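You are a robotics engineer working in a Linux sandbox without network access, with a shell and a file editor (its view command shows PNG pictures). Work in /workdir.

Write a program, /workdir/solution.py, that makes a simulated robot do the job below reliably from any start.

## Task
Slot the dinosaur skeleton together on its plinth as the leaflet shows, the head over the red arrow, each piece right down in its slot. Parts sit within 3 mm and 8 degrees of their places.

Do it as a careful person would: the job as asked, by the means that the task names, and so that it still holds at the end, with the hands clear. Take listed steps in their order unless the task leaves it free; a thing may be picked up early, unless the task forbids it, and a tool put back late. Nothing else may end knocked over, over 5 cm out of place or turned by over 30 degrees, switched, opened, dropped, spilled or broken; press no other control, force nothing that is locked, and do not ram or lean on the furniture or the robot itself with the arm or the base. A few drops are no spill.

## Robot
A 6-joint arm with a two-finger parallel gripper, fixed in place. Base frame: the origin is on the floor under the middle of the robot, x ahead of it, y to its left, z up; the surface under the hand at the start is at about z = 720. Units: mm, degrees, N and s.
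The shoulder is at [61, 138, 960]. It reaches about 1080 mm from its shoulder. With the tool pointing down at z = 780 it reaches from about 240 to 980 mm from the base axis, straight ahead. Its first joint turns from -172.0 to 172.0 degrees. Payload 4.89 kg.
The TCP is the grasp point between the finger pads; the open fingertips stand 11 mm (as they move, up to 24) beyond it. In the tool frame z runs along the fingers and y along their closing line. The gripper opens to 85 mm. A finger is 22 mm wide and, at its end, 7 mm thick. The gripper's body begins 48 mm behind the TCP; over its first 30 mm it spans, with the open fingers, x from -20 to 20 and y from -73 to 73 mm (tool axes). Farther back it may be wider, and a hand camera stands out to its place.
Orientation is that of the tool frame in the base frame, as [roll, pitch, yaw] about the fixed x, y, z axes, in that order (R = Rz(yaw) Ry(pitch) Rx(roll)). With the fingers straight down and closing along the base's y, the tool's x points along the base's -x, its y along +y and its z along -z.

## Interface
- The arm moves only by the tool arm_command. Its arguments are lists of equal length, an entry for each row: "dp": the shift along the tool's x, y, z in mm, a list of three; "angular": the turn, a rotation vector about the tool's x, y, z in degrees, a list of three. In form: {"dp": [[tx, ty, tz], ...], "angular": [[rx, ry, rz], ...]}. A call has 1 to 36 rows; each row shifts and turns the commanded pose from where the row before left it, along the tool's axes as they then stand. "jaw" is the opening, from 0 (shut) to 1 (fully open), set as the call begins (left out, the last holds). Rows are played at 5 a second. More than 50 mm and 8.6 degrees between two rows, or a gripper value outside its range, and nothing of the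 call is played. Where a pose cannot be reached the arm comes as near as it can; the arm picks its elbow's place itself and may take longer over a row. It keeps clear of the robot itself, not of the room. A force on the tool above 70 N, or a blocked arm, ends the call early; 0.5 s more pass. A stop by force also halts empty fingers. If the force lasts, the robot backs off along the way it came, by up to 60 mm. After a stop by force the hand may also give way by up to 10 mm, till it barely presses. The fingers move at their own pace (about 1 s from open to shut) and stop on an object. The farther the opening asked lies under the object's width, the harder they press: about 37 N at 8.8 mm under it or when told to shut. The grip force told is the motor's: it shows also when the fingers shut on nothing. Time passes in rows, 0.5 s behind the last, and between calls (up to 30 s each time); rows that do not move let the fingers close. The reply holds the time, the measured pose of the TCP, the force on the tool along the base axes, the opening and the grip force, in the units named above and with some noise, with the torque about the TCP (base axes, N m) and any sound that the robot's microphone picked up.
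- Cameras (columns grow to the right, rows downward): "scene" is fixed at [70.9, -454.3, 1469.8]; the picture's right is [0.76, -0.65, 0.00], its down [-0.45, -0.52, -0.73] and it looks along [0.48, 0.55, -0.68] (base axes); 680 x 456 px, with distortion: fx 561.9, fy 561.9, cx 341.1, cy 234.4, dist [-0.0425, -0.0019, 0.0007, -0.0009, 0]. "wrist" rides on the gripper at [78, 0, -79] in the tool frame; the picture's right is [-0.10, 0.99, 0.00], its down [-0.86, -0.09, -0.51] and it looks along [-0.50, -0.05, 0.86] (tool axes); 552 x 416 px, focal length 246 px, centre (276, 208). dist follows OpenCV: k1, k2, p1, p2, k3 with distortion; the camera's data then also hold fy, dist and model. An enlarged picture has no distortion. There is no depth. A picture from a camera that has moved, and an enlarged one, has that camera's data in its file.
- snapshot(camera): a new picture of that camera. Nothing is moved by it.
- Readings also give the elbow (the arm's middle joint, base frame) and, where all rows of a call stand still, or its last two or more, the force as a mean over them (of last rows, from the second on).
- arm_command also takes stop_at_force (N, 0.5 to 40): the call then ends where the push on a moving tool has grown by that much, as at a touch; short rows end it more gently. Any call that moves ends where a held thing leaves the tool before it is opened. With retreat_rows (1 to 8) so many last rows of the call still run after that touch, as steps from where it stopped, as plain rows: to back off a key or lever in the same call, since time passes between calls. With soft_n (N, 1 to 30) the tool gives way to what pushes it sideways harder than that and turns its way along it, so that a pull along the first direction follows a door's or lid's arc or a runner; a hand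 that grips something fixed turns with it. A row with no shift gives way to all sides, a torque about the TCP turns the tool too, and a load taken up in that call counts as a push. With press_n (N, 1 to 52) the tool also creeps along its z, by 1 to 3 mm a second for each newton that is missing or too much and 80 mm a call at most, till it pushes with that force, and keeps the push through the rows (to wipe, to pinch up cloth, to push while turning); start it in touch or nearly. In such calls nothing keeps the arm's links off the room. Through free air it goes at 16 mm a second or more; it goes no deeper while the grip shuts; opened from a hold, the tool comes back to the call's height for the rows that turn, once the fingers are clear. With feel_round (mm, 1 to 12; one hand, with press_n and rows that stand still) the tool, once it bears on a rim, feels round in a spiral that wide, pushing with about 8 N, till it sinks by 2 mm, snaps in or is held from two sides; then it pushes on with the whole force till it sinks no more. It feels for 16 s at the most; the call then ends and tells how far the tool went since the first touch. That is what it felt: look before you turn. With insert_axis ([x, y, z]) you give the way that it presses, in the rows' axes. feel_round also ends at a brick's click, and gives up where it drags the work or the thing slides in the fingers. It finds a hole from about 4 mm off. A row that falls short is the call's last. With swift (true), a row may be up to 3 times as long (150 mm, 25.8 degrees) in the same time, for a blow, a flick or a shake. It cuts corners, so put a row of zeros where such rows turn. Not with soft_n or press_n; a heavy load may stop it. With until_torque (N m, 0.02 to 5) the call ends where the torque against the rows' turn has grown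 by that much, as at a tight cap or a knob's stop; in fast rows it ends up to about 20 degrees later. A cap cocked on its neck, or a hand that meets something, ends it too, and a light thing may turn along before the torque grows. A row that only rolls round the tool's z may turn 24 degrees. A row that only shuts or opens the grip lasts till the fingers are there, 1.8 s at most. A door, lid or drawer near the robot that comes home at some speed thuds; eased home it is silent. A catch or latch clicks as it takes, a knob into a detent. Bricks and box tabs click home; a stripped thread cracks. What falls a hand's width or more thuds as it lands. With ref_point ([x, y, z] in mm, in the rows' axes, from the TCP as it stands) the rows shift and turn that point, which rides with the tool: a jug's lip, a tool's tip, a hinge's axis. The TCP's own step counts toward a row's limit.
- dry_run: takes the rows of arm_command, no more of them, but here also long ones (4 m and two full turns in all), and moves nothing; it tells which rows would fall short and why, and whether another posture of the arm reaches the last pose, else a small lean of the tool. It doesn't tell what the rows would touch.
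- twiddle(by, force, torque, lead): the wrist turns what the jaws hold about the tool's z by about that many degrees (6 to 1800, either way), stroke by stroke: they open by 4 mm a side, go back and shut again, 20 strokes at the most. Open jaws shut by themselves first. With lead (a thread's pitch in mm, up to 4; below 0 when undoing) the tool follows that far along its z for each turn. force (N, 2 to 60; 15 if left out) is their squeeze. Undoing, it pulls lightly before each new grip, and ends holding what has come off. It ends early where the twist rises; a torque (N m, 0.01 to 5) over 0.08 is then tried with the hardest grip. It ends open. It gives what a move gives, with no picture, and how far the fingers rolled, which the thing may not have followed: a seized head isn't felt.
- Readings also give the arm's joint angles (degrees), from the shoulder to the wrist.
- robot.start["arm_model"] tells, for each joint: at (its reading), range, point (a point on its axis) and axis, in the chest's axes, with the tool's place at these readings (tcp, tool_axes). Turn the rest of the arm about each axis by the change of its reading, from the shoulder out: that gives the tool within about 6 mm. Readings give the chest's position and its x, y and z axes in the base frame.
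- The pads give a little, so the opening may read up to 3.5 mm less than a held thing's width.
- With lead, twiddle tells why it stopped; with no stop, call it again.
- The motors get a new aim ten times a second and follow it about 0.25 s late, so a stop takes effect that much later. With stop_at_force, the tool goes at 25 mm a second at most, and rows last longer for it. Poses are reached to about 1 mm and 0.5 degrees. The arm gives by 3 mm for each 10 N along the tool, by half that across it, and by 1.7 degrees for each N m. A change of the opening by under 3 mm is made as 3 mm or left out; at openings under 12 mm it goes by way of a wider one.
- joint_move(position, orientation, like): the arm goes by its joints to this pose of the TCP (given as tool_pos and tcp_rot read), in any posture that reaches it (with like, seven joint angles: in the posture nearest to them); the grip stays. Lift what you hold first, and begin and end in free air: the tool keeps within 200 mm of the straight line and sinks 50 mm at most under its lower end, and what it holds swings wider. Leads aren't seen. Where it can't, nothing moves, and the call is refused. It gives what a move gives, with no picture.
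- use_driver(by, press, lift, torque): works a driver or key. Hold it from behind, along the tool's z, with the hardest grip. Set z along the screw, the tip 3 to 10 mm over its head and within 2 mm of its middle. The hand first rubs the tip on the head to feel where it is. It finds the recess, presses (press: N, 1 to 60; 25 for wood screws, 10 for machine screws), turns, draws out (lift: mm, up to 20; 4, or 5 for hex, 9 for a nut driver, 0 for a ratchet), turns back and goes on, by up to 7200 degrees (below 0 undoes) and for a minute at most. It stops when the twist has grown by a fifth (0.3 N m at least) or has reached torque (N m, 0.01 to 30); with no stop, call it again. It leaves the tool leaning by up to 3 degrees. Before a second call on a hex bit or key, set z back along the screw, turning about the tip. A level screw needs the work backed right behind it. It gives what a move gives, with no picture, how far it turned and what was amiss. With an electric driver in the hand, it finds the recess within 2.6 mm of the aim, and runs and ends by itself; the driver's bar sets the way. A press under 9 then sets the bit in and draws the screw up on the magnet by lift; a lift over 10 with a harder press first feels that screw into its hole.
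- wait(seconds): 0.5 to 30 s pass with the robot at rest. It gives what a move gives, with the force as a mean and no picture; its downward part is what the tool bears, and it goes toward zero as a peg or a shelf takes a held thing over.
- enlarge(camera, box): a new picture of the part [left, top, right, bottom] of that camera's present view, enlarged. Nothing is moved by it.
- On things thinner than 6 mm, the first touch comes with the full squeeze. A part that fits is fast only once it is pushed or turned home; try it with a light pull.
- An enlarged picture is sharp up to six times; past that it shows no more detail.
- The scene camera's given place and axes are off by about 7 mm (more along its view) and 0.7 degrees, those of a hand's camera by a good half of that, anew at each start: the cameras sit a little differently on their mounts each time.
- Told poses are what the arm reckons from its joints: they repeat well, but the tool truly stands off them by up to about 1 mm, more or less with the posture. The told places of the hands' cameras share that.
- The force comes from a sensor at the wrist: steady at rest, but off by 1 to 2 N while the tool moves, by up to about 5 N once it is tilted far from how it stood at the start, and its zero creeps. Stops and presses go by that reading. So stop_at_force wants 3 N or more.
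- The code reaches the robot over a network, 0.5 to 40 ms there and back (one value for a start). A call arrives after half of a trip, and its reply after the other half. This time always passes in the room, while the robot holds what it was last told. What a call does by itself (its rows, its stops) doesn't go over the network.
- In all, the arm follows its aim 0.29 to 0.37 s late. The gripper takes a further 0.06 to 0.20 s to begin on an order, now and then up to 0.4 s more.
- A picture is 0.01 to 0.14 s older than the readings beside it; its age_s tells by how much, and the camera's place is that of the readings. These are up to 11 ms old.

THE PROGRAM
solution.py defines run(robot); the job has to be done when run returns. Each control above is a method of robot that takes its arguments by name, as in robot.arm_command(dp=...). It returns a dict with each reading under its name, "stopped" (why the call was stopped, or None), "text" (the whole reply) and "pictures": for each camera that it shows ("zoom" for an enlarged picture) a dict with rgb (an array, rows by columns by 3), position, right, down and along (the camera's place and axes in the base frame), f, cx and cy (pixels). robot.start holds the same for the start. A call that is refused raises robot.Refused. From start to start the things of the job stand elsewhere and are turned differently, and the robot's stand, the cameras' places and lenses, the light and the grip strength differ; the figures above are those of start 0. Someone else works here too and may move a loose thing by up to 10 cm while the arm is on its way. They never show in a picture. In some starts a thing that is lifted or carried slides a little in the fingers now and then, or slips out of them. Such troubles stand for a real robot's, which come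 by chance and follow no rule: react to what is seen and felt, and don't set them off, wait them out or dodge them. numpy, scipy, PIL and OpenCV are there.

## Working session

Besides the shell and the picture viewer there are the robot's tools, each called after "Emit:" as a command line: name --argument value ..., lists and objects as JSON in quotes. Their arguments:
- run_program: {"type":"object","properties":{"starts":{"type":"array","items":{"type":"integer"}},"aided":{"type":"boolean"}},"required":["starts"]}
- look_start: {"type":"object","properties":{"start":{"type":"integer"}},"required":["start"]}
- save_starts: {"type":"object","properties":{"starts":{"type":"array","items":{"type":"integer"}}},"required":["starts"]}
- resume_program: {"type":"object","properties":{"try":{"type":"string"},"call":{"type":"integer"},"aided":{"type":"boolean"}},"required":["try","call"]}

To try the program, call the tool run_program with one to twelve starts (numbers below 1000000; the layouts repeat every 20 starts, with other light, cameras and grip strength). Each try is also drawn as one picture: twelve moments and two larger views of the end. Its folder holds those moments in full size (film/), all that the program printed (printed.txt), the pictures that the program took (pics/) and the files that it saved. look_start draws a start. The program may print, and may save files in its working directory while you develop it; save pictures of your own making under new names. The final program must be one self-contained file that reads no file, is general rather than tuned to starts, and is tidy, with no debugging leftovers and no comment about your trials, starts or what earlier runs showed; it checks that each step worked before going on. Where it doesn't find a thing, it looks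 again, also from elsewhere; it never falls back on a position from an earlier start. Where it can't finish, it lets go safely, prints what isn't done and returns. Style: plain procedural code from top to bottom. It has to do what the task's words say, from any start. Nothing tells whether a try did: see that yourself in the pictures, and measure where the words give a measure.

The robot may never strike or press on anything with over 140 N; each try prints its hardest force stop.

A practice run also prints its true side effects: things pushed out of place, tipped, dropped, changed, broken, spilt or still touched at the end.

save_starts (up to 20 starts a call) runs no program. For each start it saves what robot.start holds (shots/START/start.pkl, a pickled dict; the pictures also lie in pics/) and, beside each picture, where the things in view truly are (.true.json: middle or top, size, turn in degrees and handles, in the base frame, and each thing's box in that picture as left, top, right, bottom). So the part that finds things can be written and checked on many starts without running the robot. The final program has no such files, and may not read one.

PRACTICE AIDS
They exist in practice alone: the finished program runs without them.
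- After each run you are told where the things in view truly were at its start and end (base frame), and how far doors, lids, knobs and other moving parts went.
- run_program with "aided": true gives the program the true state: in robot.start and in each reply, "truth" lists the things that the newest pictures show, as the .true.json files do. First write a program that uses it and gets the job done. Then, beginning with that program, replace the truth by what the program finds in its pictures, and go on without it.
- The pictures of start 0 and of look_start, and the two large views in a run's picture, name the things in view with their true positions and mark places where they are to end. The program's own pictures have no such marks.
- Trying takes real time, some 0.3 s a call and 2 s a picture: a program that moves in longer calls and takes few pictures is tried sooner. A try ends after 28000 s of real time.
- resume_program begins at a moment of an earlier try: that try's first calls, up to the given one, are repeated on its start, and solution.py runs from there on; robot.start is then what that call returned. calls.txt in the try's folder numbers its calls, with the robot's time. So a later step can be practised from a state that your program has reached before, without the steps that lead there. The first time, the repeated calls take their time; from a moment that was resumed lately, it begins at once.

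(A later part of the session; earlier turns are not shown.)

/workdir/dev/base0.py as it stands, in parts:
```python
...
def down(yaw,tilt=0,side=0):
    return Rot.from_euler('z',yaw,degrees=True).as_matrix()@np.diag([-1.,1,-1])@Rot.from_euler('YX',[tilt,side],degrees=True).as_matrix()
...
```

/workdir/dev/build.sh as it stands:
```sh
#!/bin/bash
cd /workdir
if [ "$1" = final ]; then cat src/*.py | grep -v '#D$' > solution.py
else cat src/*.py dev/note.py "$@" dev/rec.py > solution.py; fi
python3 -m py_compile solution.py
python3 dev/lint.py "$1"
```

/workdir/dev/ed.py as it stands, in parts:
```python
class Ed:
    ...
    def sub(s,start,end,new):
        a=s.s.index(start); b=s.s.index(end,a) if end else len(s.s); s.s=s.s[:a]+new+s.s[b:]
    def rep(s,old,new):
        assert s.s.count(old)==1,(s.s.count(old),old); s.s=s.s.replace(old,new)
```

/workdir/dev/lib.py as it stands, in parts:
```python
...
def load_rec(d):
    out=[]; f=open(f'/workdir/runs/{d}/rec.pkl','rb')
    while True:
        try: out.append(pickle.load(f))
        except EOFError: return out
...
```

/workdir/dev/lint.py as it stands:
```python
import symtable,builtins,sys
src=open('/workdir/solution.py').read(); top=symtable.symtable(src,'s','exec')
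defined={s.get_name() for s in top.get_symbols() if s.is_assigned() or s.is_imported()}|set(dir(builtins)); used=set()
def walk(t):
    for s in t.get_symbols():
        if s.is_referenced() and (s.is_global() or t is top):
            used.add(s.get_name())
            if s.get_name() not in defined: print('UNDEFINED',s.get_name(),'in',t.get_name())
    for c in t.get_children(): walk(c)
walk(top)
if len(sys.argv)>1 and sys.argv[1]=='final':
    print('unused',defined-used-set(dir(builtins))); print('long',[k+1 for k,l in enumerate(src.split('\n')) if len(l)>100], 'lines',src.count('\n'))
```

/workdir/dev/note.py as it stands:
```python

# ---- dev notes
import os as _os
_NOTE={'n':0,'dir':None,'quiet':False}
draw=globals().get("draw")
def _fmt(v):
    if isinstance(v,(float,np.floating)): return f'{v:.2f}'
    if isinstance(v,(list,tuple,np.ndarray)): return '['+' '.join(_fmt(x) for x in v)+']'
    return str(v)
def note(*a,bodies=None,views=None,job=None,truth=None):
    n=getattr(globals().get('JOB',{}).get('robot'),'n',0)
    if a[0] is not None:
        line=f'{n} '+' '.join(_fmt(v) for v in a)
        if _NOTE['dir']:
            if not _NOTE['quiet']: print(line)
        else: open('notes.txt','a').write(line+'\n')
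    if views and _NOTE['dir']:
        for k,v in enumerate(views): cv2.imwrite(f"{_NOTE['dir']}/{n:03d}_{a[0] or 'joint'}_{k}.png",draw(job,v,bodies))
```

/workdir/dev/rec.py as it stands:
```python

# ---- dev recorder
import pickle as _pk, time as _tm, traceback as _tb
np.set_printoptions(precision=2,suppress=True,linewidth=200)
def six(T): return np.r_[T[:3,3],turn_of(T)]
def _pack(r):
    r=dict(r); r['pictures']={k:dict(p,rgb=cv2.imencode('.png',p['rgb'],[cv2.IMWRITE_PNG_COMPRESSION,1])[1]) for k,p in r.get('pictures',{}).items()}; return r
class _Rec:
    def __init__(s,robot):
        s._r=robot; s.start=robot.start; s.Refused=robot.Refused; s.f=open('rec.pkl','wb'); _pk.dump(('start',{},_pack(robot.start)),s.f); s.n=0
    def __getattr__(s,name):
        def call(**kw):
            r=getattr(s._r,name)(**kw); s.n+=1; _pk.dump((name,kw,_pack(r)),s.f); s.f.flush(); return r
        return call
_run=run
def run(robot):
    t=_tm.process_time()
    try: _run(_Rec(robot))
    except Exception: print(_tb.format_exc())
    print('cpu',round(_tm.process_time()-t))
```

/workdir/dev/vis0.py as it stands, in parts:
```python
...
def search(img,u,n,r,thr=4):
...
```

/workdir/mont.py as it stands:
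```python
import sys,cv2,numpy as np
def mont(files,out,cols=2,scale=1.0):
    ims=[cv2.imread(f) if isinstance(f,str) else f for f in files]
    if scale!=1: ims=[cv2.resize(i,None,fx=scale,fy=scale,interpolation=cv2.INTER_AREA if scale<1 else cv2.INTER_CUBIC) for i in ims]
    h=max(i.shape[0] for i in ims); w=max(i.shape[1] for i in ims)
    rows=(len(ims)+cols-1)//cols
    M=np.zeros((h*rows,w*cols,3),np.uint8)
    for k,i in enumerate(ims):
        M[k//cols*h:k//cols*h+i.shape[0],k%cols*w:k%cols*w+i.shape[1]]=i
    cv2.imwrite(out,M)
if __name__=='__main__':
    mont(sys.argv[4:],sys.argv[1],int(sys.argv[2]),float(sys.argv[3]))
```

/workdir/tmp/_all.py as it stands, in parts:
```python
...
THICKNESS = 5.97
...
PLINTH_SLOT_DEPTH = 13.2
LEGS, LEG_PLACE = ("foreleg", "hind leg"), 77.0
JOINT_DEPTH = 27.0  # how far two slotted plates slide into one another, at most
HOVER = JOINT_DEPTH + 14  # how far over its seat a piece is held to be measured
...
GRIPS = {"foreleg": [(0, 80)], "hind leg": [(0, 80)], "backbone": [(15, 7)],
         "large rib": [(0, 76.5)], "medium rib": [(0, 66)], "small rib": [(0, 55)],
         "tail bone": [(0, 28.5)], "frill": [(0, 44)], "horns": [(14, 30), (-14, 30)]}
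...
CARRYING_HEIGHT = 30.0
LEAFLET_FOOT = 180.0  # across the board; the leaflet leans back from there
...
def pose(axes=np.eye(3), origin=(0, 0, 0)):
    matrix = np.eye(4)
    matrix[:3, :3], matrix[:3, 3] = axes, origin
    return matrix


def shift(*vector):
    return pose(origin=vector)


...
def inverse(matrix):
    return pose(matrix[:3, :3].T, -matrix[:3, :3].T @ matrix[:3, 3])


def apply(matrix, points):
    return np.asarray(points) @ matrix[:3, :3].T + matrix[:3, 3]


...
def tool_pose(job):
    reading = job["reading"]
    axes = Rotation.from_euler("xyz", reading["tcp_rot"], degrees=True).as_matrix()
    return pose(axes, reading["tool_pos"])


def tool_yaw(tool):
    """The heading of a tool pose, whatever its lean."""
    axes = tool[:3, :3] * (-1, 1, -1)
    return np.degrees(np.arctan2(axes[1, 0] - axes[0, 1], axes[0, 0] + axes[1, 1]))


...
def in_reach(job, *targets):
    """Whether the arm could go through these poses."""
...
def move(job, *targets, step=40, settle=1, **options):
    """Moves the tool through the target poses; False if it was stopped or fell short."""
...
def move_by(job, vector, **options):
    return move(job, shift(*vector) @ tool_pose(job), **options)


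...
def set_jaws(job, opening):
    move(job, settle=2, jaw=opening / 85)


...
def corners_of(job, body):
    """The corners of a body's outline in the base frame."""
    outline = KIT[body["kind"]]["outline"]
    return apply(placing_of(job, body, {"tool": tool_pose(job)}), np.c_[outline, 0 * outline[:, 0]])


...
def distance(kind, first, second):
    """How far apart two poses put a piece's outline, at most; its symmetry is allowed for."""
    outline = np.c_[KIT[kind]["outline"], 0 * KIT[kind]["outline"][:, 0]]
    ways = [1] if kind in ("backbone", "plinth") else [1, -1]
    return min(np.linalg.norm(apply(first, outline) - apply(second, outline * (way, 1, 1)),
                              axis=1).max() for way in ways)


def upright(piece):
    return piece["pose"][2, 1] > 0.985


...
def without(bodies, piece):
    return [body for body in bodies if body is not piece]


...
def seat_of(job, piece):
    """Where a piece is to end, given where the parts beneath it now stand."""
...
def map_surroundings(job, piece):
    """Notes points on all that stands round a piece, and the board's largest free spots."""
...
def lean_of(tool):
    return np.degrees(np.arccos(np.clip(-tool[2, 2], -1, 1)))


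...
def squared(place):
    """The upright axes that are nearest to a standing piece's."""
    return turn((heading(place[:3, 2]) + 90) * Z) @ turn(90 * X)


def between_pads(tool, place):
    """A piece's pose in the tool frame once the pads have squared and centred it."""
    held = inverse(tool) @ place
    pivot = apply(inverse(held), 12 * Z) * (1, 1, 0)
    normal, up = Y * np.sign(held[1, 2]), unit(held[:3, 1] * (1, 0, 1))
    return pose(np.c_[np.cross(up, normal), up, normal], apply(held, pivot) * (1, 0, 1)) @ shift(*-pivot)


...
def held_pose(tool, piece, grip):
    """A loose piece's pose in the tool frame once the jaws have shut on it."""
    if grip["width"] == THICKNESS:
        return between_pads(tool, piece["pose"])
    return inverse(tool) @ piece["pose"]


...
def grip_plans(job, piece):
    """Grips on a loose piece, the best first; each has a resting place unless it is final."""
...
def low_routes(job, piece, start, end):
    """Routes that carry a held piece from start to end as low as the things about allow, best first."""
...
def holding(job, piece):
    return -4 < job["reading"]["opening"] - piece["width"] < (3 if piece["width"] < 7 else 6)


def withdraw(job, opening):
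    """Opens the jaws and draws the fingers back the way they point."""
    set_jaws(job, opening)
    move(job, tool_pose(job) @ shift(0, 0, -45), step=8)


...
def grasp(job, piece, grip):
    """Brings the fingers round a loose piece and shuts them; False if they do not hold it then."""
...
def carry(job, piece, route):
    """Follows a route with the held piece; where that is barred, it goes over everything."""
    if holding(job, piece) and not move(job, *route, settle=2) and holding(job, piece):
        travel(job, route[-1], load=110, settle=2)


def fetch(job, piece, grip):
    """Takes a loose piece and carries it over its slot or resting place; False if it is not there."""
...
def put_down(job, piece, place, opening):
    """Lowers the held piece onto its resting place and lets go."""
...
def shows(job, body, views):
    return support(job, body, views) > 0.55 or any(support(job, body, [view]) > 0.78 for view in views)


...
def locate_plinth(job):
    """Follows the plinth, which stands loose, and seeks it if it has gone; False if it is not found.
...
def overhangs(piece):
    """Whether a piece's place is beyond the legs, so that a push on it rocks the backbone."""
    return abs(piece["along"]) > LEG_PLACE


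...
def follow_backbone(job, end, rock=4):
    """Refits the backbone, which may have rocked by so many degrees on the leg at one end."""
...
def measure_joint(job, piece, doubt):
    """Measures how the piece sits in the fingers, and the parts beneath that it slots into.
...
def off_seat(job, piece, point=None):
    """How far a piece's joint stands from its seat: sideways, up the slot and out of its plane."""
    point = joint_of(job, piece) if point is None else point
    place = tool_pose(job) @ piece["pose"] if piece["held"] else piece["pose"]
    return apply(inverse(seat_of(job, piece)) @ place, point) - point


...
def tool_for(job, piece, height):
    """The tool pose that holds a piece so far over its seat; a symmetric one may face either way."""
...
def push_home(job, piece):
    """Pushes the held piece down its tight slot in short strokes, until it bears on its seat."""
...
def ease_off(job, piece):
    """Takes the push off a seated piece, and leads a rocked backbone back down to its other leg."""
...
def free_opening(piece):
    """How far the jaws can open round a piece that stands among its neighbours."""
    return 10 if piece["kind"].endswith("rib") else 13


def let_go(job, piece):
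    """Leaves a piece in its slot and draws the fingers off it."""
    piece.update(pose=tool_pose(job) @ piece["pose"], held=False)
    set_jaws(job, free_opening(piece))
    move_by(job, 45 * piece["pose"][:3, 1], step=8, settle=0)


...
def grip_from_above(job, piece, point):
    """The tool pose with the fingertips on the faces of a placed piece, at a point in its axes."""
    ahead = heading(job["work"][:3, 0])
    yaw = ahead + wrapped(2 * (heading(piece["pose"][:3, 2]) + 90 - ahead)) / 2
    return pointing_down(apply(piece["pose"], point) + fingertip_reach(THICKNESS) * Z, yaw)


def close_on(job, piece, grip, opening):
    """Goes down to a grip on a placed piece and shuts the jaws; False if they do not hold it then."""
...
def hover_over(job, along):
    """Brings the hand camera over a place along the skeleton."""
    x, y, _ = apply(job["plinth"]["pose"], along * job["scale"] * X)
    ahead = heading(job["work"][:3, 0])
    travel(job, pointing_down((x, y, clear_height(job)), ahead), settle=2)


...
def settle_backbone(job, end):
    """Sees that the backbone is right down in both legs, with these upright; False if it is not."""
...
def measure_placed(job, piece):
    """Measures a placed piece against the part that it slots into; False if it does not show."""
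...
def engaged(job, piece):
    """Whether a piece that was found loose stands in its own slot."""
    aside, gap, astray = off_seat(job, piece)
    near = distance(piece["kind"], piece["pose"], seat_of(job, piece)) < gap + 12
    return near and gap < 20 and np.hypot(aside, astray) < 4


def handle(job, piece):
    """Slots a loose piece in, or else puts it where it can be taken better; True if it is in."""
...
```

```bash
cd /workdir && python3 dev/ev.py 038_start6 200 520 'DROP|inspect|plan|grip |lift|SHORT|down|CHECK|touch|inhand|plinth|DRAG|route|  up|BACK|stock' | cut -c1-190
```

```text
211 CHECK hind leg [-0.14 0.01 -0.01] [-0.01 0.12 -0.07] [0.96 0.95]
215 inspect backbone 0.68 0.90 [115 26 28 65 74 74]
215 plan 0.83 True 5.97 22 lean 0.00 0.13 yaw -82 90 [0.41 -14 168]
216 route [981 1455 832 3550 3555]
220   touch False [-0.05 0.09 -0.12 -0.10 0.20 -0.08] [0.10 0.20 0.60]
221 grip 5.60 39 [-0.10 0.20 0.70] [-0.18 0.27 -0.22 0.10 -0.10 -0.08]
222   up 5.60 [0.30 0.50 -0.30]
223 DROP backbone 23 50 [-195 -115 101]
226 lift 0.00 [-108 40 220]
230 inspect backbone 0.68 0.29 [126 36 25 67 76 74]
233 plinth [0.88 0.85] [0.17 -0.01 -0.02 -0.03]
255 stock 12 [la88 la88 me82 me78 sm84 sm81 fr82 ho84 ta82 ta73 ta72]
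263 inspect backbone 0.81 0.84 [-112 60 12 -54 160 -6.93]
263 plan 25 False 34 45 lean 27 34 yaw 35 -89 [14 -19 165]
264 route [1031 787 800 3773 924]
269   touch False [0.19 -0.43 4.05 0.16 -0.08 0.01] [0.30 -0.40 1.30]
271 grip 34 40 [0.30 -0.50 1.40] [0.61 -0.63 3.05 0.16 -0.08 0.01]
272   up 34 [-0.10 -0.50 -0.10]
274 lift 34 [14 -19 164]
276 inhand [0.76 0.54] [0.83 -1.42 0.83 0.60 -0.53 3.82]
278 down [0.13 -0.87 2.39] [0.05 0.10 -0.05] [2.00 1.00 0.60]
288 inspect backbone 0.81 0.92 [-1.80 -16 111 129 123 0.59]
288 plan 25 False 34 45 lean 48 47 yaw 87 -89 [-13 5.80 163]
289 route [1136 1693 1439 3972 2080]
294   touch False [0.78 -0.51 3.93 -0.03 0.02 0.10] [0.20 0.10 1.20]
296 grip 34 40 [0.00 -0.50 1.10] [0.84 -1.18 2.36 0.07 0.02 0.10]
297   up 34 [0.00 -0.90 0.10]
298 lift 34 [-13 5.80 164]
300 inhand [0.82 0.30] [0.20 0.22 -0.80 1.13 0.04 -0.05]
302 down [-0.12 -0.21 0.50] [0.30 0.05 0.22] [2.60 0.80 0.10]
312 inspect backbone 0.81 0.93 [3.03 15 112 -127 126 -0.79]
312 plan 7.81 True 5.97 37 lean 56 0.08 yaw -89 -89 [0.39 -14 167]
313 route [352 421 466 450 411]
315 SHORT [out of reach, approached as far as the arm can: row 17 (row 17: the arm would meet the robot's body; short by 5.0 mm and 3.0 degrees)]
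316 SHORT [out of reach, approached as far as the arm can: row 18 (row 18: the arm would meet the robot's body; short by 4.0 mm and 4.0 degrees)]
317 SHORT [out of reach, approached as far as the arm can: row 2 (row 2: the arm would meet the robot's body; short by 21.0 mm and 0.0 degrees)]
325 inspect backbone 0.81 0.93 [3.03 15 112 -127 126 -0.90]
325 plan 7.84 True 5.97 37 lean 56 0.08 yaw 90 90 [0.39 -14 167]
326 route [352 421 466 409 410]
328 SHORT [out of reach, approached as far as the arm can: row 19 (row 19: the arm would meet the robot's body; short by 8.0 mm and 6.0 degrees)]
329 SHORT [out of reach, approached as far as the arm can: row 18 (row 18: the arm would meet the robot's body; short by 3.0 mm and 3.0 degrees)]
330 SHORT [out of reach, approached as far as the arm can: row 2 (row 2: the arm would meet the robot's body; short by 18.0 mm and 0.0 degrees)]
338 inspect backbone 0.81 0.94 [2.99 15 112 -127 126 -0.83]
338 plan 9.16 True 5.97 55 lean 56 17 yaw -74 -89 [0.42 -20 164]
339 route [655 645 827 582 713]
341 SHORT [out of reach, approached as far as the arm can: row 16 (row 16: the arm would meet the robot's body; short by 6.0 mm and 4.0 degrees)]
342 SHORT [out of reach, approached as far as the arm can: row 17 (row 17: the arm would meet the robot's body; short by 6.0 mm and 7.0 degrees)]
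350 inspect backbone 0.81 0.94 [3.19 15 112 -127 126 -0.85]
350 plan 9.18 True 5.97 44 lean 56 18 yaw 75 90 [0.37 -7.75 166]
351 route [500 490 557 445 608]
355   touch False [-0.44 0.05 -0.34 0.20 0.21 -0.01] [0.70 1.70 -0.50]
356 grip 14 40 [4.00 1.70 22] [-0.81 -9.23 -5.35 3.11 -0.07 -1.26]
357   up 6.60 [5.50 1.50 8.30]
358 ** plinth moved [-19.   5.   0.] arm_command [546.1, 36.3, 885.5] [178.9, -16.7, -89.6]
359 lift 5.60 [-1.25 -8.10 160]
361 plinth [0.17 0.22] [-6.75 -11 0.01 3.08]
367 plinth [0.97 0.93] [0.17 -0.09 -0.07 0.03]
372 plinth [0.97 0.94] [0.04 0.02 -0.01 -0.00]
379 plinth [0.97 0.93] [-1.02 0.32 -0.17 0.09]
393 plinth [0.95 0.93] [0.14 -0.06 0.17 -0.03]
395 BACK [1.46 13 -1.24] [1.56 18 -0.50]
398   regrip 5.60 [0.30 0.80 0.60]
407 plinth [0.96 0.89] [-0.90 -0.27 -0.02 0.02]
409 BACK [0.02 9.96 -1.00] [0.07 13 -1.23]
412   regrip 5.60 [-0.10 1.40 0.70]
417 ** plinth moved [-1.  4.  0.] arm_command [517.4, 124.8, 872.7] [-179.9, 1.1, 98.1]
421 plinth [0.95 0.87] [-2.44 -0.34 0.02 -0.16]
423 BACK [3.12 6.80 -0.90] [3.27 13 -0.89]
426   regrip 5.60 [0.50 0.60 0.40]
432 ** plinth moved [0. 4. 0.] arm_command [516.9, 129.3, 871.9] [-179.3, 1.6, 97.9]
435 plinth [0.95 0.88] [-3.45 -0.20 -0.10 -0.07]
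437 BACK [3.78 2.36 -0.61] [4.21 13 -0.31]
440   regrip 5.60 [0.40 1.00 0.50]
445 ** plinth moved [-1.  4.  0.] arm_command [516.6, 131.7, 874.0] [-179.5, 1.6, 98.1]
449 plinth [0.96 0.91] [-4.80 0.17 0.05 0.07]
451 BACK [2.83 0.13 -0.31] [3.37 12 -0.19]
454   regrip 5.60 [0.60 0.80 0.70]
459 ** plinth moved [-1.  7.  0.] arm_command [515.5, 137.5, 872.3] [179.8, 2.4, 98.0]
463 plinth [0.95 0.93] [-6.53 -0.05 0.16 -0.10]
465 BACK [2.78 0.23 -0.07] [3.28 12 0.03]
468   regrip 5.60 [-0.20 0.60 0.20]
473 ** plinth moved [-1.  4.  0.] arm_command [514.7, 143.1, 872.6] [179.8, 2.2, 97.8]
478 inspect backbone 0.81 0.90 [-22 24 101 75 -60 -67]
478 plan 0.83 True 5.97 22 lean 0.00 4.56 yaw -82 -82 [-19 9.98 168]
479 route [30 293 305 313 325]
483   touch False [0.54 0.28 0.30 0.30 -0.20 0.23] [0.00 0.70 0.50]
484 grip 5.60 39 [0.30 0.80 0.80] [0.53 0.38 0.20 0.30 -0.20 0.13]
485 ** plinth moved [ 0. -2. 14.] arm_command [526.7, 54.3, 878.3] [-179.6, 0.3, 97.5]
485   up 5.60 [0.20 0.10 -4.90]
486 ** plinth moved [ 4. -8. 12.] arm_command [527.7, 54.6, 892.6] [179.8, 4.1, 97.9]
486 lift 5.60 [-19 10 167]
488 plinth [0.44 0.21] [-5.80 8.90 0.09 2.57]
489 ** plinth moved [  3. -17. 150.] arm_command [547.0, 44.7, 1045.2] [-179.7, 0.0, -179.7]
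494 ** plinth moved [ 1.  0. -3.] enlarge None None
499 ** plinth moved [ 0.  0. -4.] enlarge None None
500 ** plinth moved [-25. -45.  34.] arm_command [520.7, -0.1, 1083.8] [-179.7, 0.0, -179.7]
502 ** plinth moved [ 1.  0. -4.] enlarge None None
504 ** plinth moved [ 2.  0. -4.] enlarge None None
505 ** plinth moved [ 1.  0. -3.] enlarge None None
506 ** plinth moved [ 2.  0. -5.] snapshot None None
507 ** plinth moved [ 110.    7. -187.] enlarge None None
516 plinth [0.88 0.91] [-0.18 -0.33 0.16 0.01]
```

```bash
cd /workdir && awk '$1>=1040 && $1<=1100' runs/038_start8/notes.txt | sed -E 's/([0-9][0-9])\.[0-9][0-9]/\1/g' | cut -c1-150; echo; awk '$1>=356 && $1<=450' runs/038_start6/notes.txt | grep -v plinth | sed -E 's/([0-9][0-9])\.[0-9][0-9]/\1/g' | cut -c1-150
```

```text
1043 plinth [0.87 0.94] [0.79 0.51 0.07 -0.00]
1045     bb [1.64 0.54 0.14] [1.12 13 0.32] [0.88 0.86]
1045 BACK [1.12 13 0.32] [1.64 0.54 0.14]
1045   leg [0.11 -0.10 -0.37] [0.62 2.38 -0.00] [0.89 0.89]
1048   regrip 6.10 [-0.90 0.80 -0.50]
1050   entered [1.20 3.74 8.10] [-2.10 -2.50 2.50] 
1051   reseat [0.40 0.64 -0.20] [-3.10 1.10 13] 
1053   centred [0.10 0.44 -0.10] [0.60 1.40 6.30]
1057 plinth [0.89 0.94] [0.09 0.24 -0.09 -0.01]
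1059     bb [-1.29 0.55 0.28] [-1.29 0.36 0.15] [0.89 0.93]
1059 BACK [-1.29 0.36 0.15] [-1.29 0.55 0.28]
1059   leg [0.19 -0.30 -1.34] [0.45 0.06 0.00] [0.76 0.94]
1062   regrip 6.10 [-1.70 -0.40 -0.40]
1062   entered [0.38 2.34 0.23] [-1.70 -0.40 -0.40] 
1063   reseat [0.78 0.64 -0.17] [-5.70 2.50 12] 
1065   centred [0.58 0.24 -0.07] [-2.10 2.60 5.50]
1069 plinth [0.88 0.95] [0.23 0.21 -0.06 -0.07]
1071     bb [0.59 0.78 -0.15] [0.58 0.35 0.25] [0.89 0.93]
1071 BACK [0.58 0.35 0.25] [0.59 0.78 -0.15]
1074 CHECK tail bone [0.06 0.09 0.14] [0.44 0.29 1.97] [0.87 0.86]
1074 DONE
1078 inspect frill 0.62 0.93 [88 -295 2.69 -0.54 -127 -126]
1078 plan 0.00 True 5.97 22 lean 0.00 0.16 yaw -4.10 -4.40 [1.16 -113 204]
1079 route [476 313 313 263 263]
1082 seen 0.94 0.90
1083   touch False [-0.44 -0.02 -0.43 0.20 0.20 0.10] [0.40 0.00 -0.20]
1084 grip 6.10 32 [0.60 0.20 -0.40] [-0.44 -0.02 -0.43 0.20 0.20 0.10]
1085   up 6.10 [-0.30 0.30 -1.40]
1086 DROP frill 19 22 [-40 -114 134]
1089 lift 0.00 [5.81 -115 264] 
1093 inspect frill 0.62 0.31 [54 -290 57 -67 -21 -31]
1096 plinth [0.95 0.96] [-0.02 -0.16 0.07 -0.01]

356 grip 14 40 [4.00 1.70 22] [-0.81 -9.23 -5.35 3.11 -0.07 -1.26]
357   up 6.60 [5.50 1.50 8.30]
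359 lift 5.60 [-1.25 -8.10 160] 
369 joint backbone [0.90 0.93] [0.36 2.69 0.06 0.03 0.06 4.38]
369 joint foreleg [0.31 0.65] [-1.20 0.29 0.23 -0.72 -0.18 0.35]
369 joint hind leg [0.00 0.86] [-0.48 -0.06 0.00 1.40 -0.01 0.28]
374 joint backbone [0.91 0.94] [0.29 2.29 0.35 -0.12 -0.01 4.32]
374 joint foreleg [0.29 0.76] [-0.85 -0.32 0.42 -1.48 -0.02 0.39]
374 joint hind leg [0.00 0.88] [-0.52 -0.07 -0.00 1.42 0.01 0.32]
376   enter [1.00 19 -1.05] [0.30 -2.50 -0.66] -0.00 stopped in row 13: the force on the tool changed b
381 joint backbone [0.91 0.94] [-0.96 0.95 -0.30 0.10 -0.01 -2.58]
381 joint foreleg [0.24 0.80] [0.86 0.21 -0.29 1.87 0.13 -0.03]
381 joint hind leg [0.17 0.94] [0.65 0.16 -0.25 0.52 -0.11 -0.20]
383   enter [0.29 17 -0.34] [1.31 11 1.40] -0.00 
383   push [0.29 17 -0.34] [1.31 11 1.40] -0.00 
384   push [0.82 16 -0.26] [-0.33 15 0.86] -0.00 
385   push [0.93 16 -0.37] [0.46 20 -0.34] -0.00 
386   push [1.23 15 -1.13] [0.06 24 -1.10] -0.00 
387   push [1.27 15 -1.29] [-0.61 30 1.43] -0.00 
395     bb [1.46 13 -1.24] [1.56 18 -0.50] [0.92 0.94]
395 BACK [1.46 13 -1.24] [1.56 18 -0.50]
395   leg [0.08 0.16 4.18] [0.02 -2.95 -0.00] [0.80 0.92]
398   regrip 5.60 [0.30 0.80 0.60]
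400   entered [1.06 -7.49 17] [-0.20 1.60 1.10] stopped in row 7: the force on the tool changed by
401   reseat [0.96 -4.39 13] [0.20 0.30 2.00] stopped in row 12: the force on the tool changed b
403   centred [0.16 -1.09 13] [1.00 -2.30 2.90]
409     bb [0.02 9.96 -1.00] [0.07 13 -1.23] [0.37 0.26]
409 BACK [0.02 9.96 -1.00] [0.07 13 -1.23]
409   leg [0.18 0.26 3.63] [-0.60 -3.89 -0.00] [0.81 0.91]
412   regrip 5.60 [-0.10 1.40 0.70]
414   entered [0.56 -5.08 13] [0.00 -0.30 0.30] stopped in row 6: the force on the tool changed by
415   reseat [0.76 -4.38 12] [1.40 1.30 2.40] stopped in row 10: the force on the tool changed b
417   centred [0.06 -1.08 12] [0.60 -2.20 3.20]
423     bb [3.12 6.80 -0.90] [3.27 13 -0.89] [0.35 0.29]
423 BACK [3.12 6.80 -0.90] [3.27 13 -0.89]
423   leg [0.26 0.31 3.36] [-0.90 -0.63 -0.00] [0.85 0.91]
426   regrip 5.60 [0.50 0.60 0.40]
428   entered [-0.30 -5.75 12] [0.80 2.70 1.60] stopped in row 7: the force on the tool changed by
429   reseat [1.00 -4.85 12] [0.70 4.30 2.50] stopped in row 9: the force on the tool changed by
431   centred [0.00 -1.55 12] [0.00 -2.10 2.70]
437     bb [3.78 2.36 -0.61] [4.21 13 -0.31] [0.59 0.44]
437 BACK [3.78 2.36 -0.61] [4.21 13 -0.31]
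437   leg [0.28 0.32 3.21] [-0.50 0.19 -0.00] [0.88 0.93]
440   regrip 5.60 [0.40 1.00 0.50]
442   entered [0.65 -7.19 14] [0.70 0.30 1.30] stopped in row 6: the force on the tool changed by
443   reseat [0.55 -5.89 13] [1.20 0.90 1.60] stopped in row 9: the force on the tool changed by
445   centred [0.05 -1.99 13] [-0.20 -2.20 3.00]
```

```bash
cd /workdir && cat dev/pics.py | head -30; grep -E "^ *(37[0-9]|39[0-9]|40[0-9]|44[0-9]|45[0-1]) " runs/038_start6/calls.txt | grep -E "enlarge|snapshot" | cut -c1-80
```

```text
# pics.py RUN:call,call ... -> tmp/m.png
import sys,pickle,cv2,numpy as np
ims=[]
for a in sys.argv[1:]:
    d,ns=a.split(':'); ns=list(map(int,ns.split(','))); f=open(f'/workdir/runs/{d}/rec.pkl','rb'); got={}
    for n in range(max(ns)+1):
        name,kw,r=pickle.load(f)
        if n in ns and r.get('pictures'):
            im=cv2.imdecode(list(r['pictures'].values())[0]['rgb'],1)[:,:,::-1]; im=(255*(cv2.resize(im,(552,416))/255.)**0.75).astype(np.uint8)
            cv2.putText(im,f'{d} {n}',(4,14),0,0.5,(0,255,255),1); got[n]=im
    ims+=[got[n] for n in ns if n in got]
while len(ims)%3 and len(ims)>3: ims.append(0*ims[0])
cv2.imwrite('/workdir/tmp/m.png',np.vstack([np.hstack(ims[i:i+3]) for i in range(0,len(ims),3)]))
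371 782.4 s enlarge
372 782.5 s enlarge
373 782.8 s enlarge
374 782.9 s enlarge
378 790.1 s enlarge
379 790.1 s enlarge
392 811.3 s enlarge
393 811.3 s enlarge
394 811.7 s enlarge
395 811.7 s enlarge
406 836.4 s enlarge
407 836.4 s enlarge
408 836.8 s enlarge
409 836.8 s enlarge
448 908.9 s enlarge
449 908.9 s enlarge
450 909.3 s enlarge
451 909.3 s enlarge
```

```bash
cd /workdir && python3 dev/pics.py 038_start6:379,394,395,409,450,451
```

```text
(no output)
```

View /workdir/tmp/m.png

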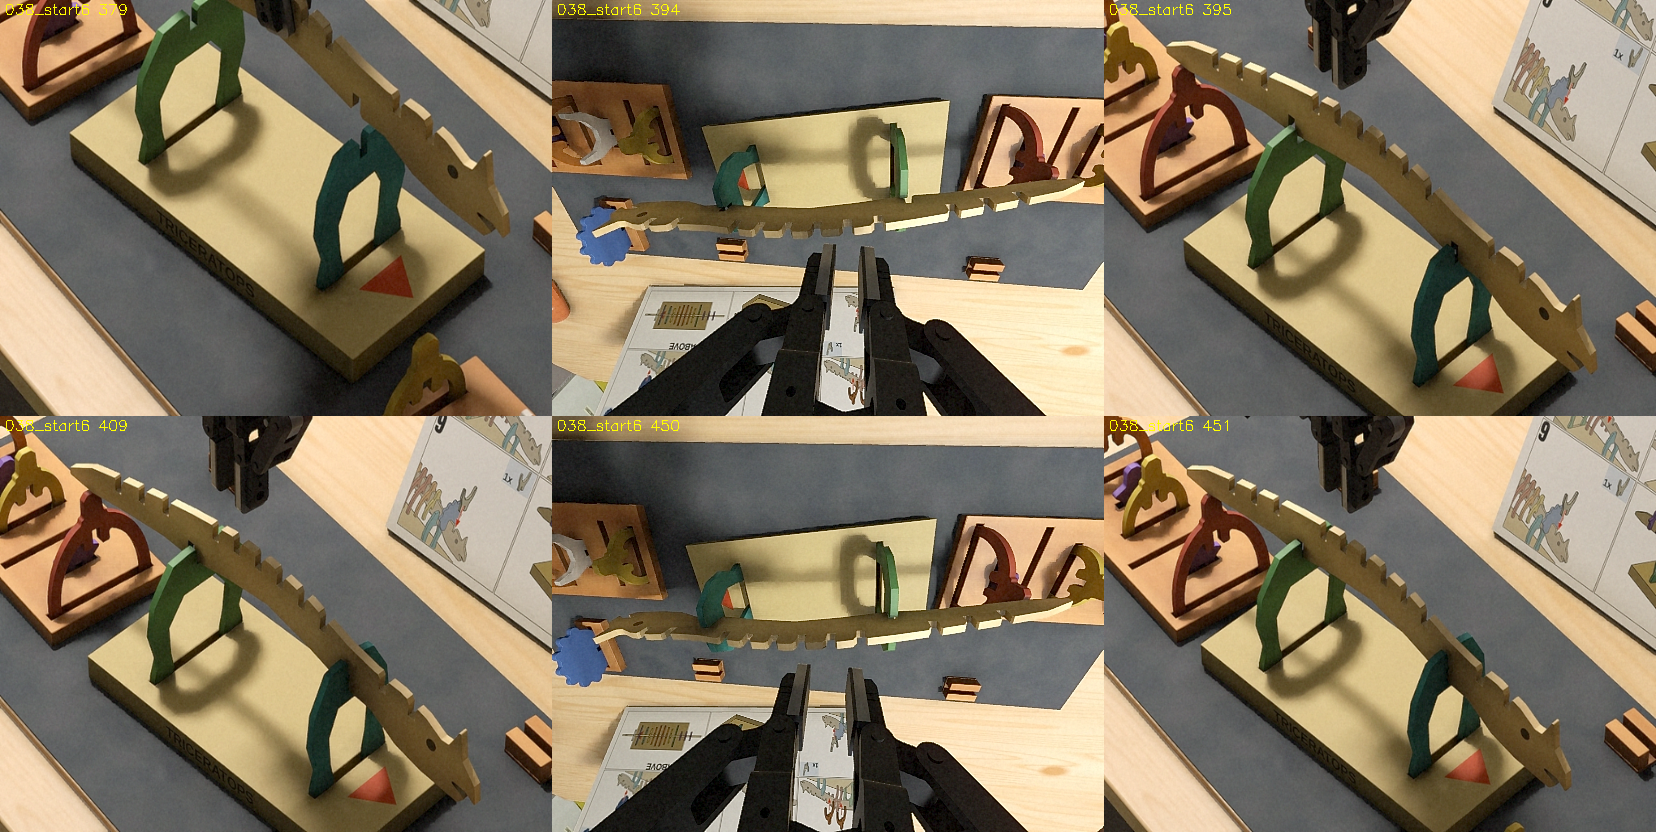

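```bash
cd /workdir && cat > dev/tr.py <<'E'
# tr.py RUN call,call pattern : true poses in the plinth's frame
exec(open('/workdir/dev/lib.py').read())
import re
rec=load_rec(sys.argv[1])
for n in map(int,sys.argv[2].split(',')):
    t=rec[n][2].get('truth') or []; t=t['things'] if isinstance(t,dict) else t
    for o in t:
        if re.search(sys.argv[3],o['name']): print(n,{k:v for k,v in o.items() if k not in('box','handles')})
E
python3 dev/tr.py 038_start6 211,379,395,451 'plinth|leg|backbone|spine' | cut -c1-260
```

```text
211 {'name': 'hind leg piece', 'centre': [546.0, 119.0, 782.0], 'size': [6.0, 92.0, 103.0], 'yaw': 91.0, 'tilt': 0, 'foot_top_z': [731.0, 834.0]}
211 {'name': 'foreleg piece', 'centre': [548.0, -31.0, 782.0], 'size': [6.0, 75.0, 103.0], 'yaw': 91.0, 'tilt': 0, 'foot_top_z': [731.0, 834.0]}
211 {'name': 'backbone', 'centre': [663.0, 68.0, 756.0], 'size': [395.0, 6.0, 63.0], 'yaw': 98.0, 'tilt': 0, 'foot_top_z': [725.0, 788.0]}
211 {'name': 'dinosaur plinth', 'centre': [547.0, 44.0, 734.0], 'size': [254.0, 118.0, 19.0], 'yaw': -89.0, 'tilt': 0, 'foot_top_z': [725.0, 744.0]}
379 {'name': 'hind leg piece', 'centre': [518.0, 123.0, 782.0], 'size': [6.0, 92.0, 103.0], 'yaw': 98.0, 'tilt': 2, 'foot_top_z': [731.0, 834.0]}
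379 {'name': 'foreleg piece', 'centre': [538.0, -26.0, 784.0], 'size': [6.0, 75.0, 103.0], 'yaw': 99.0, 'tilt': 2, 'foot_top_z': [731.0, 837.0]}
379 {'name': 'backbone', 'centre': [528.0, 56.0, 868.0], 'size': [395.0, 6.0, 63.0], 'yaw': -82.0, 'tilt': 2, 'foot_top_z': [830.0, 906.0]}
379 {'name': 'dinosaur plinth', 'centre': [528.0, 50.0, 734.0], 'size': [254.0, 118.0, 19.0], 'yaw': -82.0, 'tilt': 0, 'foot_top_z': [725.0, 744.0]}
395 {'name': 'hind leg piece', 'centre': [518.0, 122.0, 783.0], 'size': [6.0, 92.0, 103.0], 'yaw': 98.0, 'tilt': 3, 'foot_top_z': [731.0, 835.0]}
395 {'name': 'foreleg piece', 'centre': [539.0, -25.0, 782.0], 'size': [6.0, 75.0, 103.0], 'yaw': 99.0, 'tilt': 1, 'foot_top_z': [731.0, 834.0]}
395 {'name': 'backbone', 'centre': [529.0, 53.0, 840.0], 'size': [395.0, 6.0, 63.0], 'yaw': -81.0, 'tilt': 2, 'foot_top_z': [802.0, 879.0]}
395 {'name': 'dinosaur plinth', 'centre': [528.0, 50.0, 734.0], 'size': [254.0, 118.0, 19.0], 'yaw': -82.0, 'tilt': 0, 'foot_top_z': [725.0, 744.0]}
451 {'name': 'hind leg piece', 'centre': [516.0, 135.0, 783.0], 'size': [6.0, 92.0, 103.0], 'yaw': 98.0, 'tilt': 2, 'foot_top_z': [731.0, 835.0]}
451 {'name': 'foreleg piece', 'centre': [537.0, -14.0, 782.0], 'size': [6.0, 75.0, 103.0], 'yaw': 98.0, 'tilt': 2, 'foot_top_z': [731.0, 834.0]}
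451 {'name': 'backbone', 'centre': [526.0, 62.0, 831.0], 'size': [395.0, 6.0, 63.0], 'yaw': -82.0, 'tilt': 5, 'foot_top_z': [783.0, 879.0]}
451 {'name': 'dinosaur plinth', 'centre': [526.0, 61.0, 734.0], 'size': [254.0, 118.0, 19.0], 'yaw': -82.0, 'tilt': 0, 'foot_top_z': [725.0, 744.0]}
```

```bash
cd /workdir && cat dev/ed.py && python3 - <<'E'
import sys; sys.path.insert(0,'dev')
from ed import Ed
with Ed('60') as e:
    e.rep('''def upright(piece):
    return piece["pose"][2, 1] > 0.985
''','''def upright(piece):
    return piece["pose"][2, 1] > 0.985


def on_board(job, piece):
    """Whether a loose piece is down on the board or in a rack, rather than on the skeleton."""
    return corners_of(job, piece)[:, 2].min() < job["work"][2, 3] + 30
''')
    e.rep('''    Its edges count for less where it lacks its colour, is seen edge-on or is mostly hidden, and for
    nothing where it can only be a drawing on the leaflet.
    """
    across, _, height = apply(inverse(job["work"]), corners_of(job, piece)).min(0)
    if across > LEAFLET_FOOT and height > 10:
        return 0.0
''','''    Its edges count for less where it lacks its colour, is seen edge-on or is mostly hidden, and for
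    nothing where it can only be a drawing on the leaflet or a piece that is already slotted in.
    """
    across, _, height = apply(inverse(job["work"]), corners_of(job, piece)).min(0)
    if across > LEAFLET_FOOT and height > 10 or any(alike(piece, body) for body in job["skeleton"]):
        return 0.0
''')
    e.sub('def distinct(','def distance(','''def alike(first, second):
    """Whether two bodies are of one kind and in nearly the same place."""
    kind = first["kind"]
    return kind == second["kind"] and distance(kind, first["pose"], second["pose"]) < 15


def distinct(pieces, count):
    """The best few of some guesses at a piece, without those that repeat a better one."""
    kept = []
    for piece in sorted(pieces, key=lambda piece: -piece["merit"]):
        if len(kept) < count and not any(alike(piece, other) for other in kept):
            kept.append(piece)
    return kept


''')
with Ed('70') as e:
    e.rep('axes = squared(place) if upright(piece) else pose(place[:3, :3])','axes = squared(place) if upright(piece) and on_board(job, piece) else pose(place[:3, :3])')
    e.sub('def plan_grip(','def low_routes(','''def lifted(job, piece, grip, tool):
    """The tool pose at which a piece, taken at this one, is clear of where it rested."""
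    taken = dict(piece, pose=tool @ held_pose(tool, piece, grip))
    rested, lowest = (corners_of(job, body)[:, 2].min() for body in (piece, taken))
    normal = taken["pose"][:3, 2]
    way = Z - normal[2] * normal if abs(normal[2]) < 0.3 else Z
    return shift(*(max(job["work"][2, 3] + CARRYING_HEIGHT, rested + 22) - lowest) * way) @ tool


def plan_grip(job, piece):
    """The best grip on a loose piece that the arm can reach, with its route, or else None."""
    map_surroundings(job, piece)
    for _c, grip in grip_plans(job, piece):
        tool = piece["pose"] @ inverse(grip["held"])
        back, raised = tool @ shift(0, 0, -grip["approach"]), lifted(job, piece, grip, tool)
        carried = dict(piece, pose=held_pose(tool, piece, grip), width=grip["width"])
        if grip["final"]:
            end = tool_for(job, carried, HOVER)
        else:
            end = shift(0, 0, CARRYING_HEIGHT) @ grip["place"] @ inverse(carried["pose"])
        note("plan", _c, grip["final"], grip["width"], grip["opening"], "lean", lean_of(tool), lean_of(end), "yaw", tool_yaw(tool), tool_yaw(end), apply(inverse(job["work"]), end[:3, 3]))  #D
        if in_reach(job, back, tool, end, shift(0, 0, -HOVER) @ end):
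            for route in low_routes(job, carried, raised, end):
                if in_reach(job, tool, *route):
                    return dict(grip, tool=tool, route=route)
    return None


''')
    e.rep('''    rest, tool = piece["pose"], tool_pose(job)
    piece.update(pose=held_pose(tool, piece, grip), held=True, width=grip["width"])
    move_by(job, grip["lift"] * Z, step=8 if holding(job, piece) else 2)
''','''    rest, tool = piece["pose"], tool_pose(job)
    raised = lifted(job, piece, grip, tool)
    piece.update(pose=held_pose(tool, piece, grip), held=True, width=grip["width"])
    move(job, raised, step=8 if holding(job, piece) else 2)
''')
    e.rep('''            cost += len(path) * (1 + rise / 30) ** 2
''','''            near_edge = apply(inverse(job["work"]) @ last, outline)[:, 0].mean() < -110
            cost += len(path) * (1 + rise / 30) ** 2 * (1 + 3 * near_edge)
''')
E
grep -h " route " runs/030_start*/notes.txt | sed -E 's/\.[0-9]+//g' | awk '{$1="";print}' | head -50 | paste - - | column -t
```

```text
class Ed:
    def __init__(s,name):
        import glob; s.p=glob.glob(f'/workdir/src/{name}*')[0]; s.s=open(s.p).read()
    def __enter__(s): return s
    def __exit__(s,t,*a):
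        if t is None: open(s.p,'w').write(s.s)
    def sub(s,start,end,new):
        a=s.s.index(start); b=s.s.index(end,a) if end else len(s.s); s.s=s.s[:a]+new+s.s[b:]
    def rep(s,old,new):
        assert s.s.count(old)==1,(s.s.count(old),old); s.s=s.s.replace(old,new)bash: column: command not found
```

```bash
cd /workdir && python3 - <<'E'
import sys; sys.path.insert(0,'dev')
from ed import Ed
with Ed('40') as e:
    e.rep('''def set_jaws(job, opening):
    move(job, settle=2, jaw=opening / 85)
''','''def set_jaws(job, opening):
    move(job, settle=2, jaw=opening / 85)


def force_on(job):
    return np.array(job["reading"]["force"])
''')
with Ed('70') as e:
    e.rep('''        set_jaws(job, 0)
        note("grip"''','''        if grip["askew"]:
            move(job, settle=8, jaw=0, soft_n=3)
        set_jaws(job, 0)
        note("grip"''')
    e.rep('''"final": final, "width": THICKNESS, "approach": depth + 10,
''','''"final": final, "width": THICKNESS, "approach": depth + 10, "askew": askew,
''')
    e.rep('''@ inverse(tips), "final": False,
''','''@ inverse(tips), "final": False, "askew": 0,
''')
    e.rep('''    tool = pose(grip["tool"][:3, :3], (piece["pose"] @ inverse(grip["held"]))[:3, 3])
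''','''    tool = pose(grip["tool"][:3, :3], (piece["pose"] @ inverse(grip["held"]))[:3, 3])
    job["idle force"] = force_on(job)
''')
    e.sub('def fetch(','def put_down(','''def fetch(job, piece, grip):
    """Takes a loose piece and carries it over its slot or resting place; False if it is not there.

    A piece that is badly held, or so caught that something heavy comes up with it, is put back.
    """
    if not grasp(job, piece, grip):
        return False
    rest, tool = piece["pose"], tool_pose(job)
    raised = lifted(job, piece, grip, tool)
    piece.update(pose=held_pose(tool, piece, grip), held=True, width=grip["width"])
    move(job, raised, step=8 if holding(job, piece) else 2, settle=3)
    caught = (job["idle force"] - force_on(job))[2] > HEAVIEST_LOAD
    note("  up", job["reading"]["opening"], force_on(job) - job["idle force"], caught)  #D
    if not caught:
        carry(job, piece, grip["route"])
    piece["last held at"] = tool_pose(job)[:3, 3]
    note("lift", job["reading"]["opening"], apply(inverse(job["work"]), tool_pose(job)[:3, 3]), (job["reading"]["stopped"] or "")[:60])  #D
    if holding(job, piece) and not caught:
        return True
    piece.update(pose=rest, held=False)
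    if caught or job["reading"]["opening"] > grip["width"]:
        job["failed grips"].append(tool)
        move(job, tool, step=3, stop_at_force=8 if caught else 5)
        withdraw(job, grip["opening"])
    return False


''')
with Ed('10') as e:
    e.rep('ARM_GIVE = 0.4','HEAVIEST_LOAD = 3.0  # more than any piece weighs, and less than the plinth\nARM_GIVE = 0.4')
with Ed('80') as e:
    e.rep('(job["reading"]["force"] - job["idle force"]) @','(force_on(job) - job["idle force"]) @')
    e.rep('job["idle force"] = np.array(job["reading"]["force"])','job["idle force"] = force_on(job)')
    e.rep('np.array(job["reading"]["force"]), THICKNESS','force_on(job), THICKNESS')
    e.rep('''        views = follow_backbone(job, end, 10)
''','''        views = follow_backbone(job, end, 10)
        if not shows(job, backbone, views):
            views = follow_backbone(job, -end, 20)
        if not shows(job, backbone, views):
            return False
''')
    e.sub('def settle_piece(',None,'''def push_again(job, piece):
    """Grips a piece that stands partway down its slot, rights it and pushes it home."""
    gap = off_seat(job, piece)[1]
    grip = grip_from_above(job, piece, np.append(GRIPS[piece["kind"]][0], 0) * job["scale"])
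    if close_on(job, piece, grip, free_opening(piece) + 3 * (gap > 9)):
        piece.update(pose=between_pads(tool_pose(job), piece["pose"]), held=True)
        if gap > 9:
            move(job, tool_for(job, piece, max(gap, 14)), step=1.5)
            measure_joint(job, piece, 1)
            move(job, tool_for(job, piece, 13), step=1.5, stop_at_force=12)
        push_home(job, piece)
        ease_off(job, piece)
        let_go(job, piece)


def settle_piece(job, piece):
    """Sees that a placed piece is right down, and pushes again if not; False if it is not then."""
    if piece["kind"] == "backbone":
        return settle_backbone(job, 1)
    for allowed in (1.8, 2.0, 2.3, 2.6):
        if overhangs(piece) and not settle_backbone(job, piece["along"]):
            return False
        if not (measure_placed(job, piece) or locate_plinth(job) and measure_placed(job, piece)):
            return False
        if off_seat(job, piece)[1] < allowed:
            return True
        push_again(job, piece)
    return False
''')
with Ed('90') as e:
    e.sub('def engaged(','def handle(','''def engaged(job, piece):
    """Whether a piece that was found loose stands in its own slot, if not yet right down."""
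    aside, gap, astray = off_seat(job, piece)
    axes = (inverse(seat_of(job, piece)) @ piece["pose"])[:3, :3]
    mouth = PLINTH_SLOT_DEPTH - 4 if piece["kind"] in LEGS else JOINT_DEPTH - 4
    right_way = axes[1, 1] > 0.9 and (axes[2, 2] > 0.97 or piece["kind"] != "backbone")
    return right_way and abs(axes[2, 2]) > 0.97 and gap < mouth and abs(aside) < 9 and abs(astray) < 4


''')
    e.rep('''    low = corners_of(job, piece)[:, 2].min() < job["work"][2, 3] + 30
    if low and not upright''','''    if on_board(job, piece) and not upright''')
    e.sub('        in_its_slot = engaged','def set_up','''        if len(job["skeleton"]) > 3 and not on_board(job, piece):
            hover_over(job, 0)
            follow_backbone(job, along, 10)
        in_its_slot = engaged(job, piece)
        if in_its_slot or handle(job, piece):
            job["loose"] = without(job["loose"], piece)
            job["skeleton"].append(piece)
            seen_home = in_its_slot and kind != "backbone" and off_seat(job, piece)[1] < 1.5
            if in_its_slot and kind != "backbone" and not seen_home:
                push_again(job, piece)
            if settle_piece(job, piece) or seen_home:
                note("DONE")  #D
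                return True
            job["skeleton"].pop()
    return False


''')
E
dev/build.sh; cp -r src tmp/src_039; df -h /workdir | tail -1; rm -rf runs/03[1-7]*/pics
```

```text
UNDEFINED HEAVIEST_LOAD in fetch
/dev/vda        252G   12G   71G  14% /Traceback (most recent call last):
  File "<stdin>", line 58, in <module>
  File "/workdir/dev/ed.py", line 10, in rep
    assert s.s.count(old)==1,(s.s.count(old),old); s.s=s.s.replace(old,new)
           ^^^^^^^^^^^^^^^^^
AssertionError: (0, 'ARM_GIVE = 0.4')
```

```bash
cd /workdir && grep -n "ARM_GIVE\|HEAVIEST" src/* | cut -c1-120; grep -c force_on src/*
```

```text
src/20_geom.py:41:ARM_GIVE = 0.4  # mm for each newton along the tool
src/70_pick.py:352:    caught = (job["idle force"] - force_on(job))[2] > HEAVIEST_LOAD
src/80_place.py:191:        move_by(job, ARM_GIVE * max(load_on(job, piece)[1] - 4, 0) * Z)
src/80_place.py:193:    backbone, relief = job["skeleton"][3], shift(0, 0, ARM_GIVE * (load_on(job, piece)[1] - 1))
src/00_head.py:0
src/10_models.py:0
src/20_geom.py:0
src/30_vision.py:0
src/40_robot.py:1
src/50_calib.py:0
src/60_find.py:0
src/70_pick.py:3
src/80_place.py:0
src/90_run.py:0
```

```bash
cd /workdir && python3 - <<'E'
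import sys; sys.path.insert(0,'dev')
from ed import Ed
with Ed('20') as e:
    e.rep('ARM_GIVE = 0.4','HEAVIEST_LOAD = 3.0  # more than any piece weighs, and less than the plinth\nARM_GIVE = 0.4')
with Ed('80') as e:
    e.rep('(job["reading"]["force"] - job["idle force"]) @','(force_on(job) - job["idle force"]) @')
    e.rep('job["idle force"] = np.array(job["reading"]["force"])','job["idle force"] = force_on(job)')
    e.rep('np.array(job["reading"]["force"]), THICKNESS','force_on(job), THICKNESS')
    e.rep('''        views = follow_backbone(job, end, 10)
''','''        views = follow_backbone(job, end, 10)
        if not shows(job, backbone, views):
            views = follow_backbone(job, -end, 20)
        if not shows(job, backbone, views):
            return False
''')
    e.sub('def settle_piece(',None,'''def push_again(job, piece):
    """Grips a piece that stands partway down its slot, rights it and pushes it home."""
    gap = off_seat(job, piece)[1]
    grip = grip_from_above(job, piece, np.append(GRIPS[piece["kind"]][0], 0) * job["scale"])
    if close_on(job, piece, grip, free_opening(piece) + 3 * (gap > 9)):
        piece.update(pose=between_pads(tool_pose(job), piece["pose"]), held=True)
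        if gap > 9:
            move(job, tool_for(job, piece, max(gap, 14)), step=1.5)
            measure_joint(job, piece, 1)
            move(job, tool_for(job, piece, 13), step=1.5, stop_at_force=12)
        push_home(job, piece)
        ease_off(job, piece)
        let_go(job, piece)


def settle_piece(job, piece):
    """Sees that a placed piece is right down, and pushes again if not; False if it is not then."""
    if piece["kind"] == "backbone":
        return settle_backbone(job, 1)
    for allowed in (1.8, 2.0, 2.3, 2.6):
        if overhangs(piece) and not settle_backbone(job, piece["along"]):
            return False
        if not (measure_placed(job, piece) or locate_plinth(job) and measure_placed(job, piece)):
            return False
        if off_seat(job, piece)[1] < allowed:
            return True
        push_again(job, piece)
    return False
''')
with Ed('90') as e:
    e.sub('def engaged(','def handle(','''def engaged(job, piece):
    """Whether a piece that was found loose stands in its own slot, if not yet right down."""
    aside, gap, astray = off_seat(job, piece)
    axes = (inverse(seat_of(job, piece)) @ piece["pose"])[:3, :3]
    mouth = PLINTH_SLOT_DEPTH - 4 if piece["kind"] in LEGS else JOINT_DEPTH - 4
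    right_way = axes[1, 1] > 0.9 and (axes[2, 2] > 0.97 or piece["kind"] != "backbone")
    return right_way and abs(axes[2, 2]) > 0.97 and gap < mouth and abs(aside) < 9 and abs(astray) < 4


''')
    e.rep('''    low = corners_of(job, piece)[:, 2].min() < job["work"][2, 3] + 30
    if low and not upright''','''    if on_board(job, piece) and not upright''')
    e.sub('        in_its_slot = engaged','def set_up','''        if len(job["skeleton"]) > 3 and not on_board(job, piece):
            hover_over(job, 0)
            follow_backbone(job, along, 10)
        in_its_slot = engaged(job, piece)
        if in_its_slot or handle(job, piece):
            job["loose"] = without(job["loose"], piece)
            job["skeleton"].append(piece)
            seen_home = in_its_slot and kind != "backbone" and off_seat(job, piece)[1] < 1.5
            if in_its_slot and kind != "backbone" and not seen_home:
                push_again(job, piece)
            if settle_piece(job, piece) or seen_home:
                note("DONE")  #D
                return True
            job["skeleton"].pop()
    return False


''')
E
dev/build.sh; rm -rf tmp/src_039; cp -r src tmp/src_039; grep -h "   bb " runs/030_start*/notes.txt runs/03[78]*/notes.txt | sed -E 's/.*\[([0-9.]+) ([0-9.]+)\]$/\1 \2/' | awk '{if(($1+$2)/2<0.65)print}' | sort | head -30 | paste - - - - - -; cat dev/score.py | head -5
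```

```text
0.15 0.20	0.18 0.32	0.24 0.16	0.25 0.14	0.25 0.17	0.25 0.18
0.28 0.44	0.33 0.47	0.34 0.49	0.35 0.29	0.35 0.44	0.35 0.45
0.37 0.26	0.42 0.46	0.59 0.44	0.85 0.31	0.86 0.32	0.88 0.33
0.88 0.36	0.89 0.34	0.90 0.37	0.91 0.30	0.92 0.31	0.93 0.33
0.94 0.29	0.94 0.31	0.95 0.29	0.95 0.30	0.95 0.32	0.95 0.33
exec(open('/workdir/dev/lib.py').read())
import re,os
def score(things,scale):
    p=[o for o in things if 'plinth' in o['name']][0]
    job={'scale':scale,'skeleton':[{'kind':'plinth','pose':shift(*p['centre'])@turn(p['yaw']*Z)}]}
```

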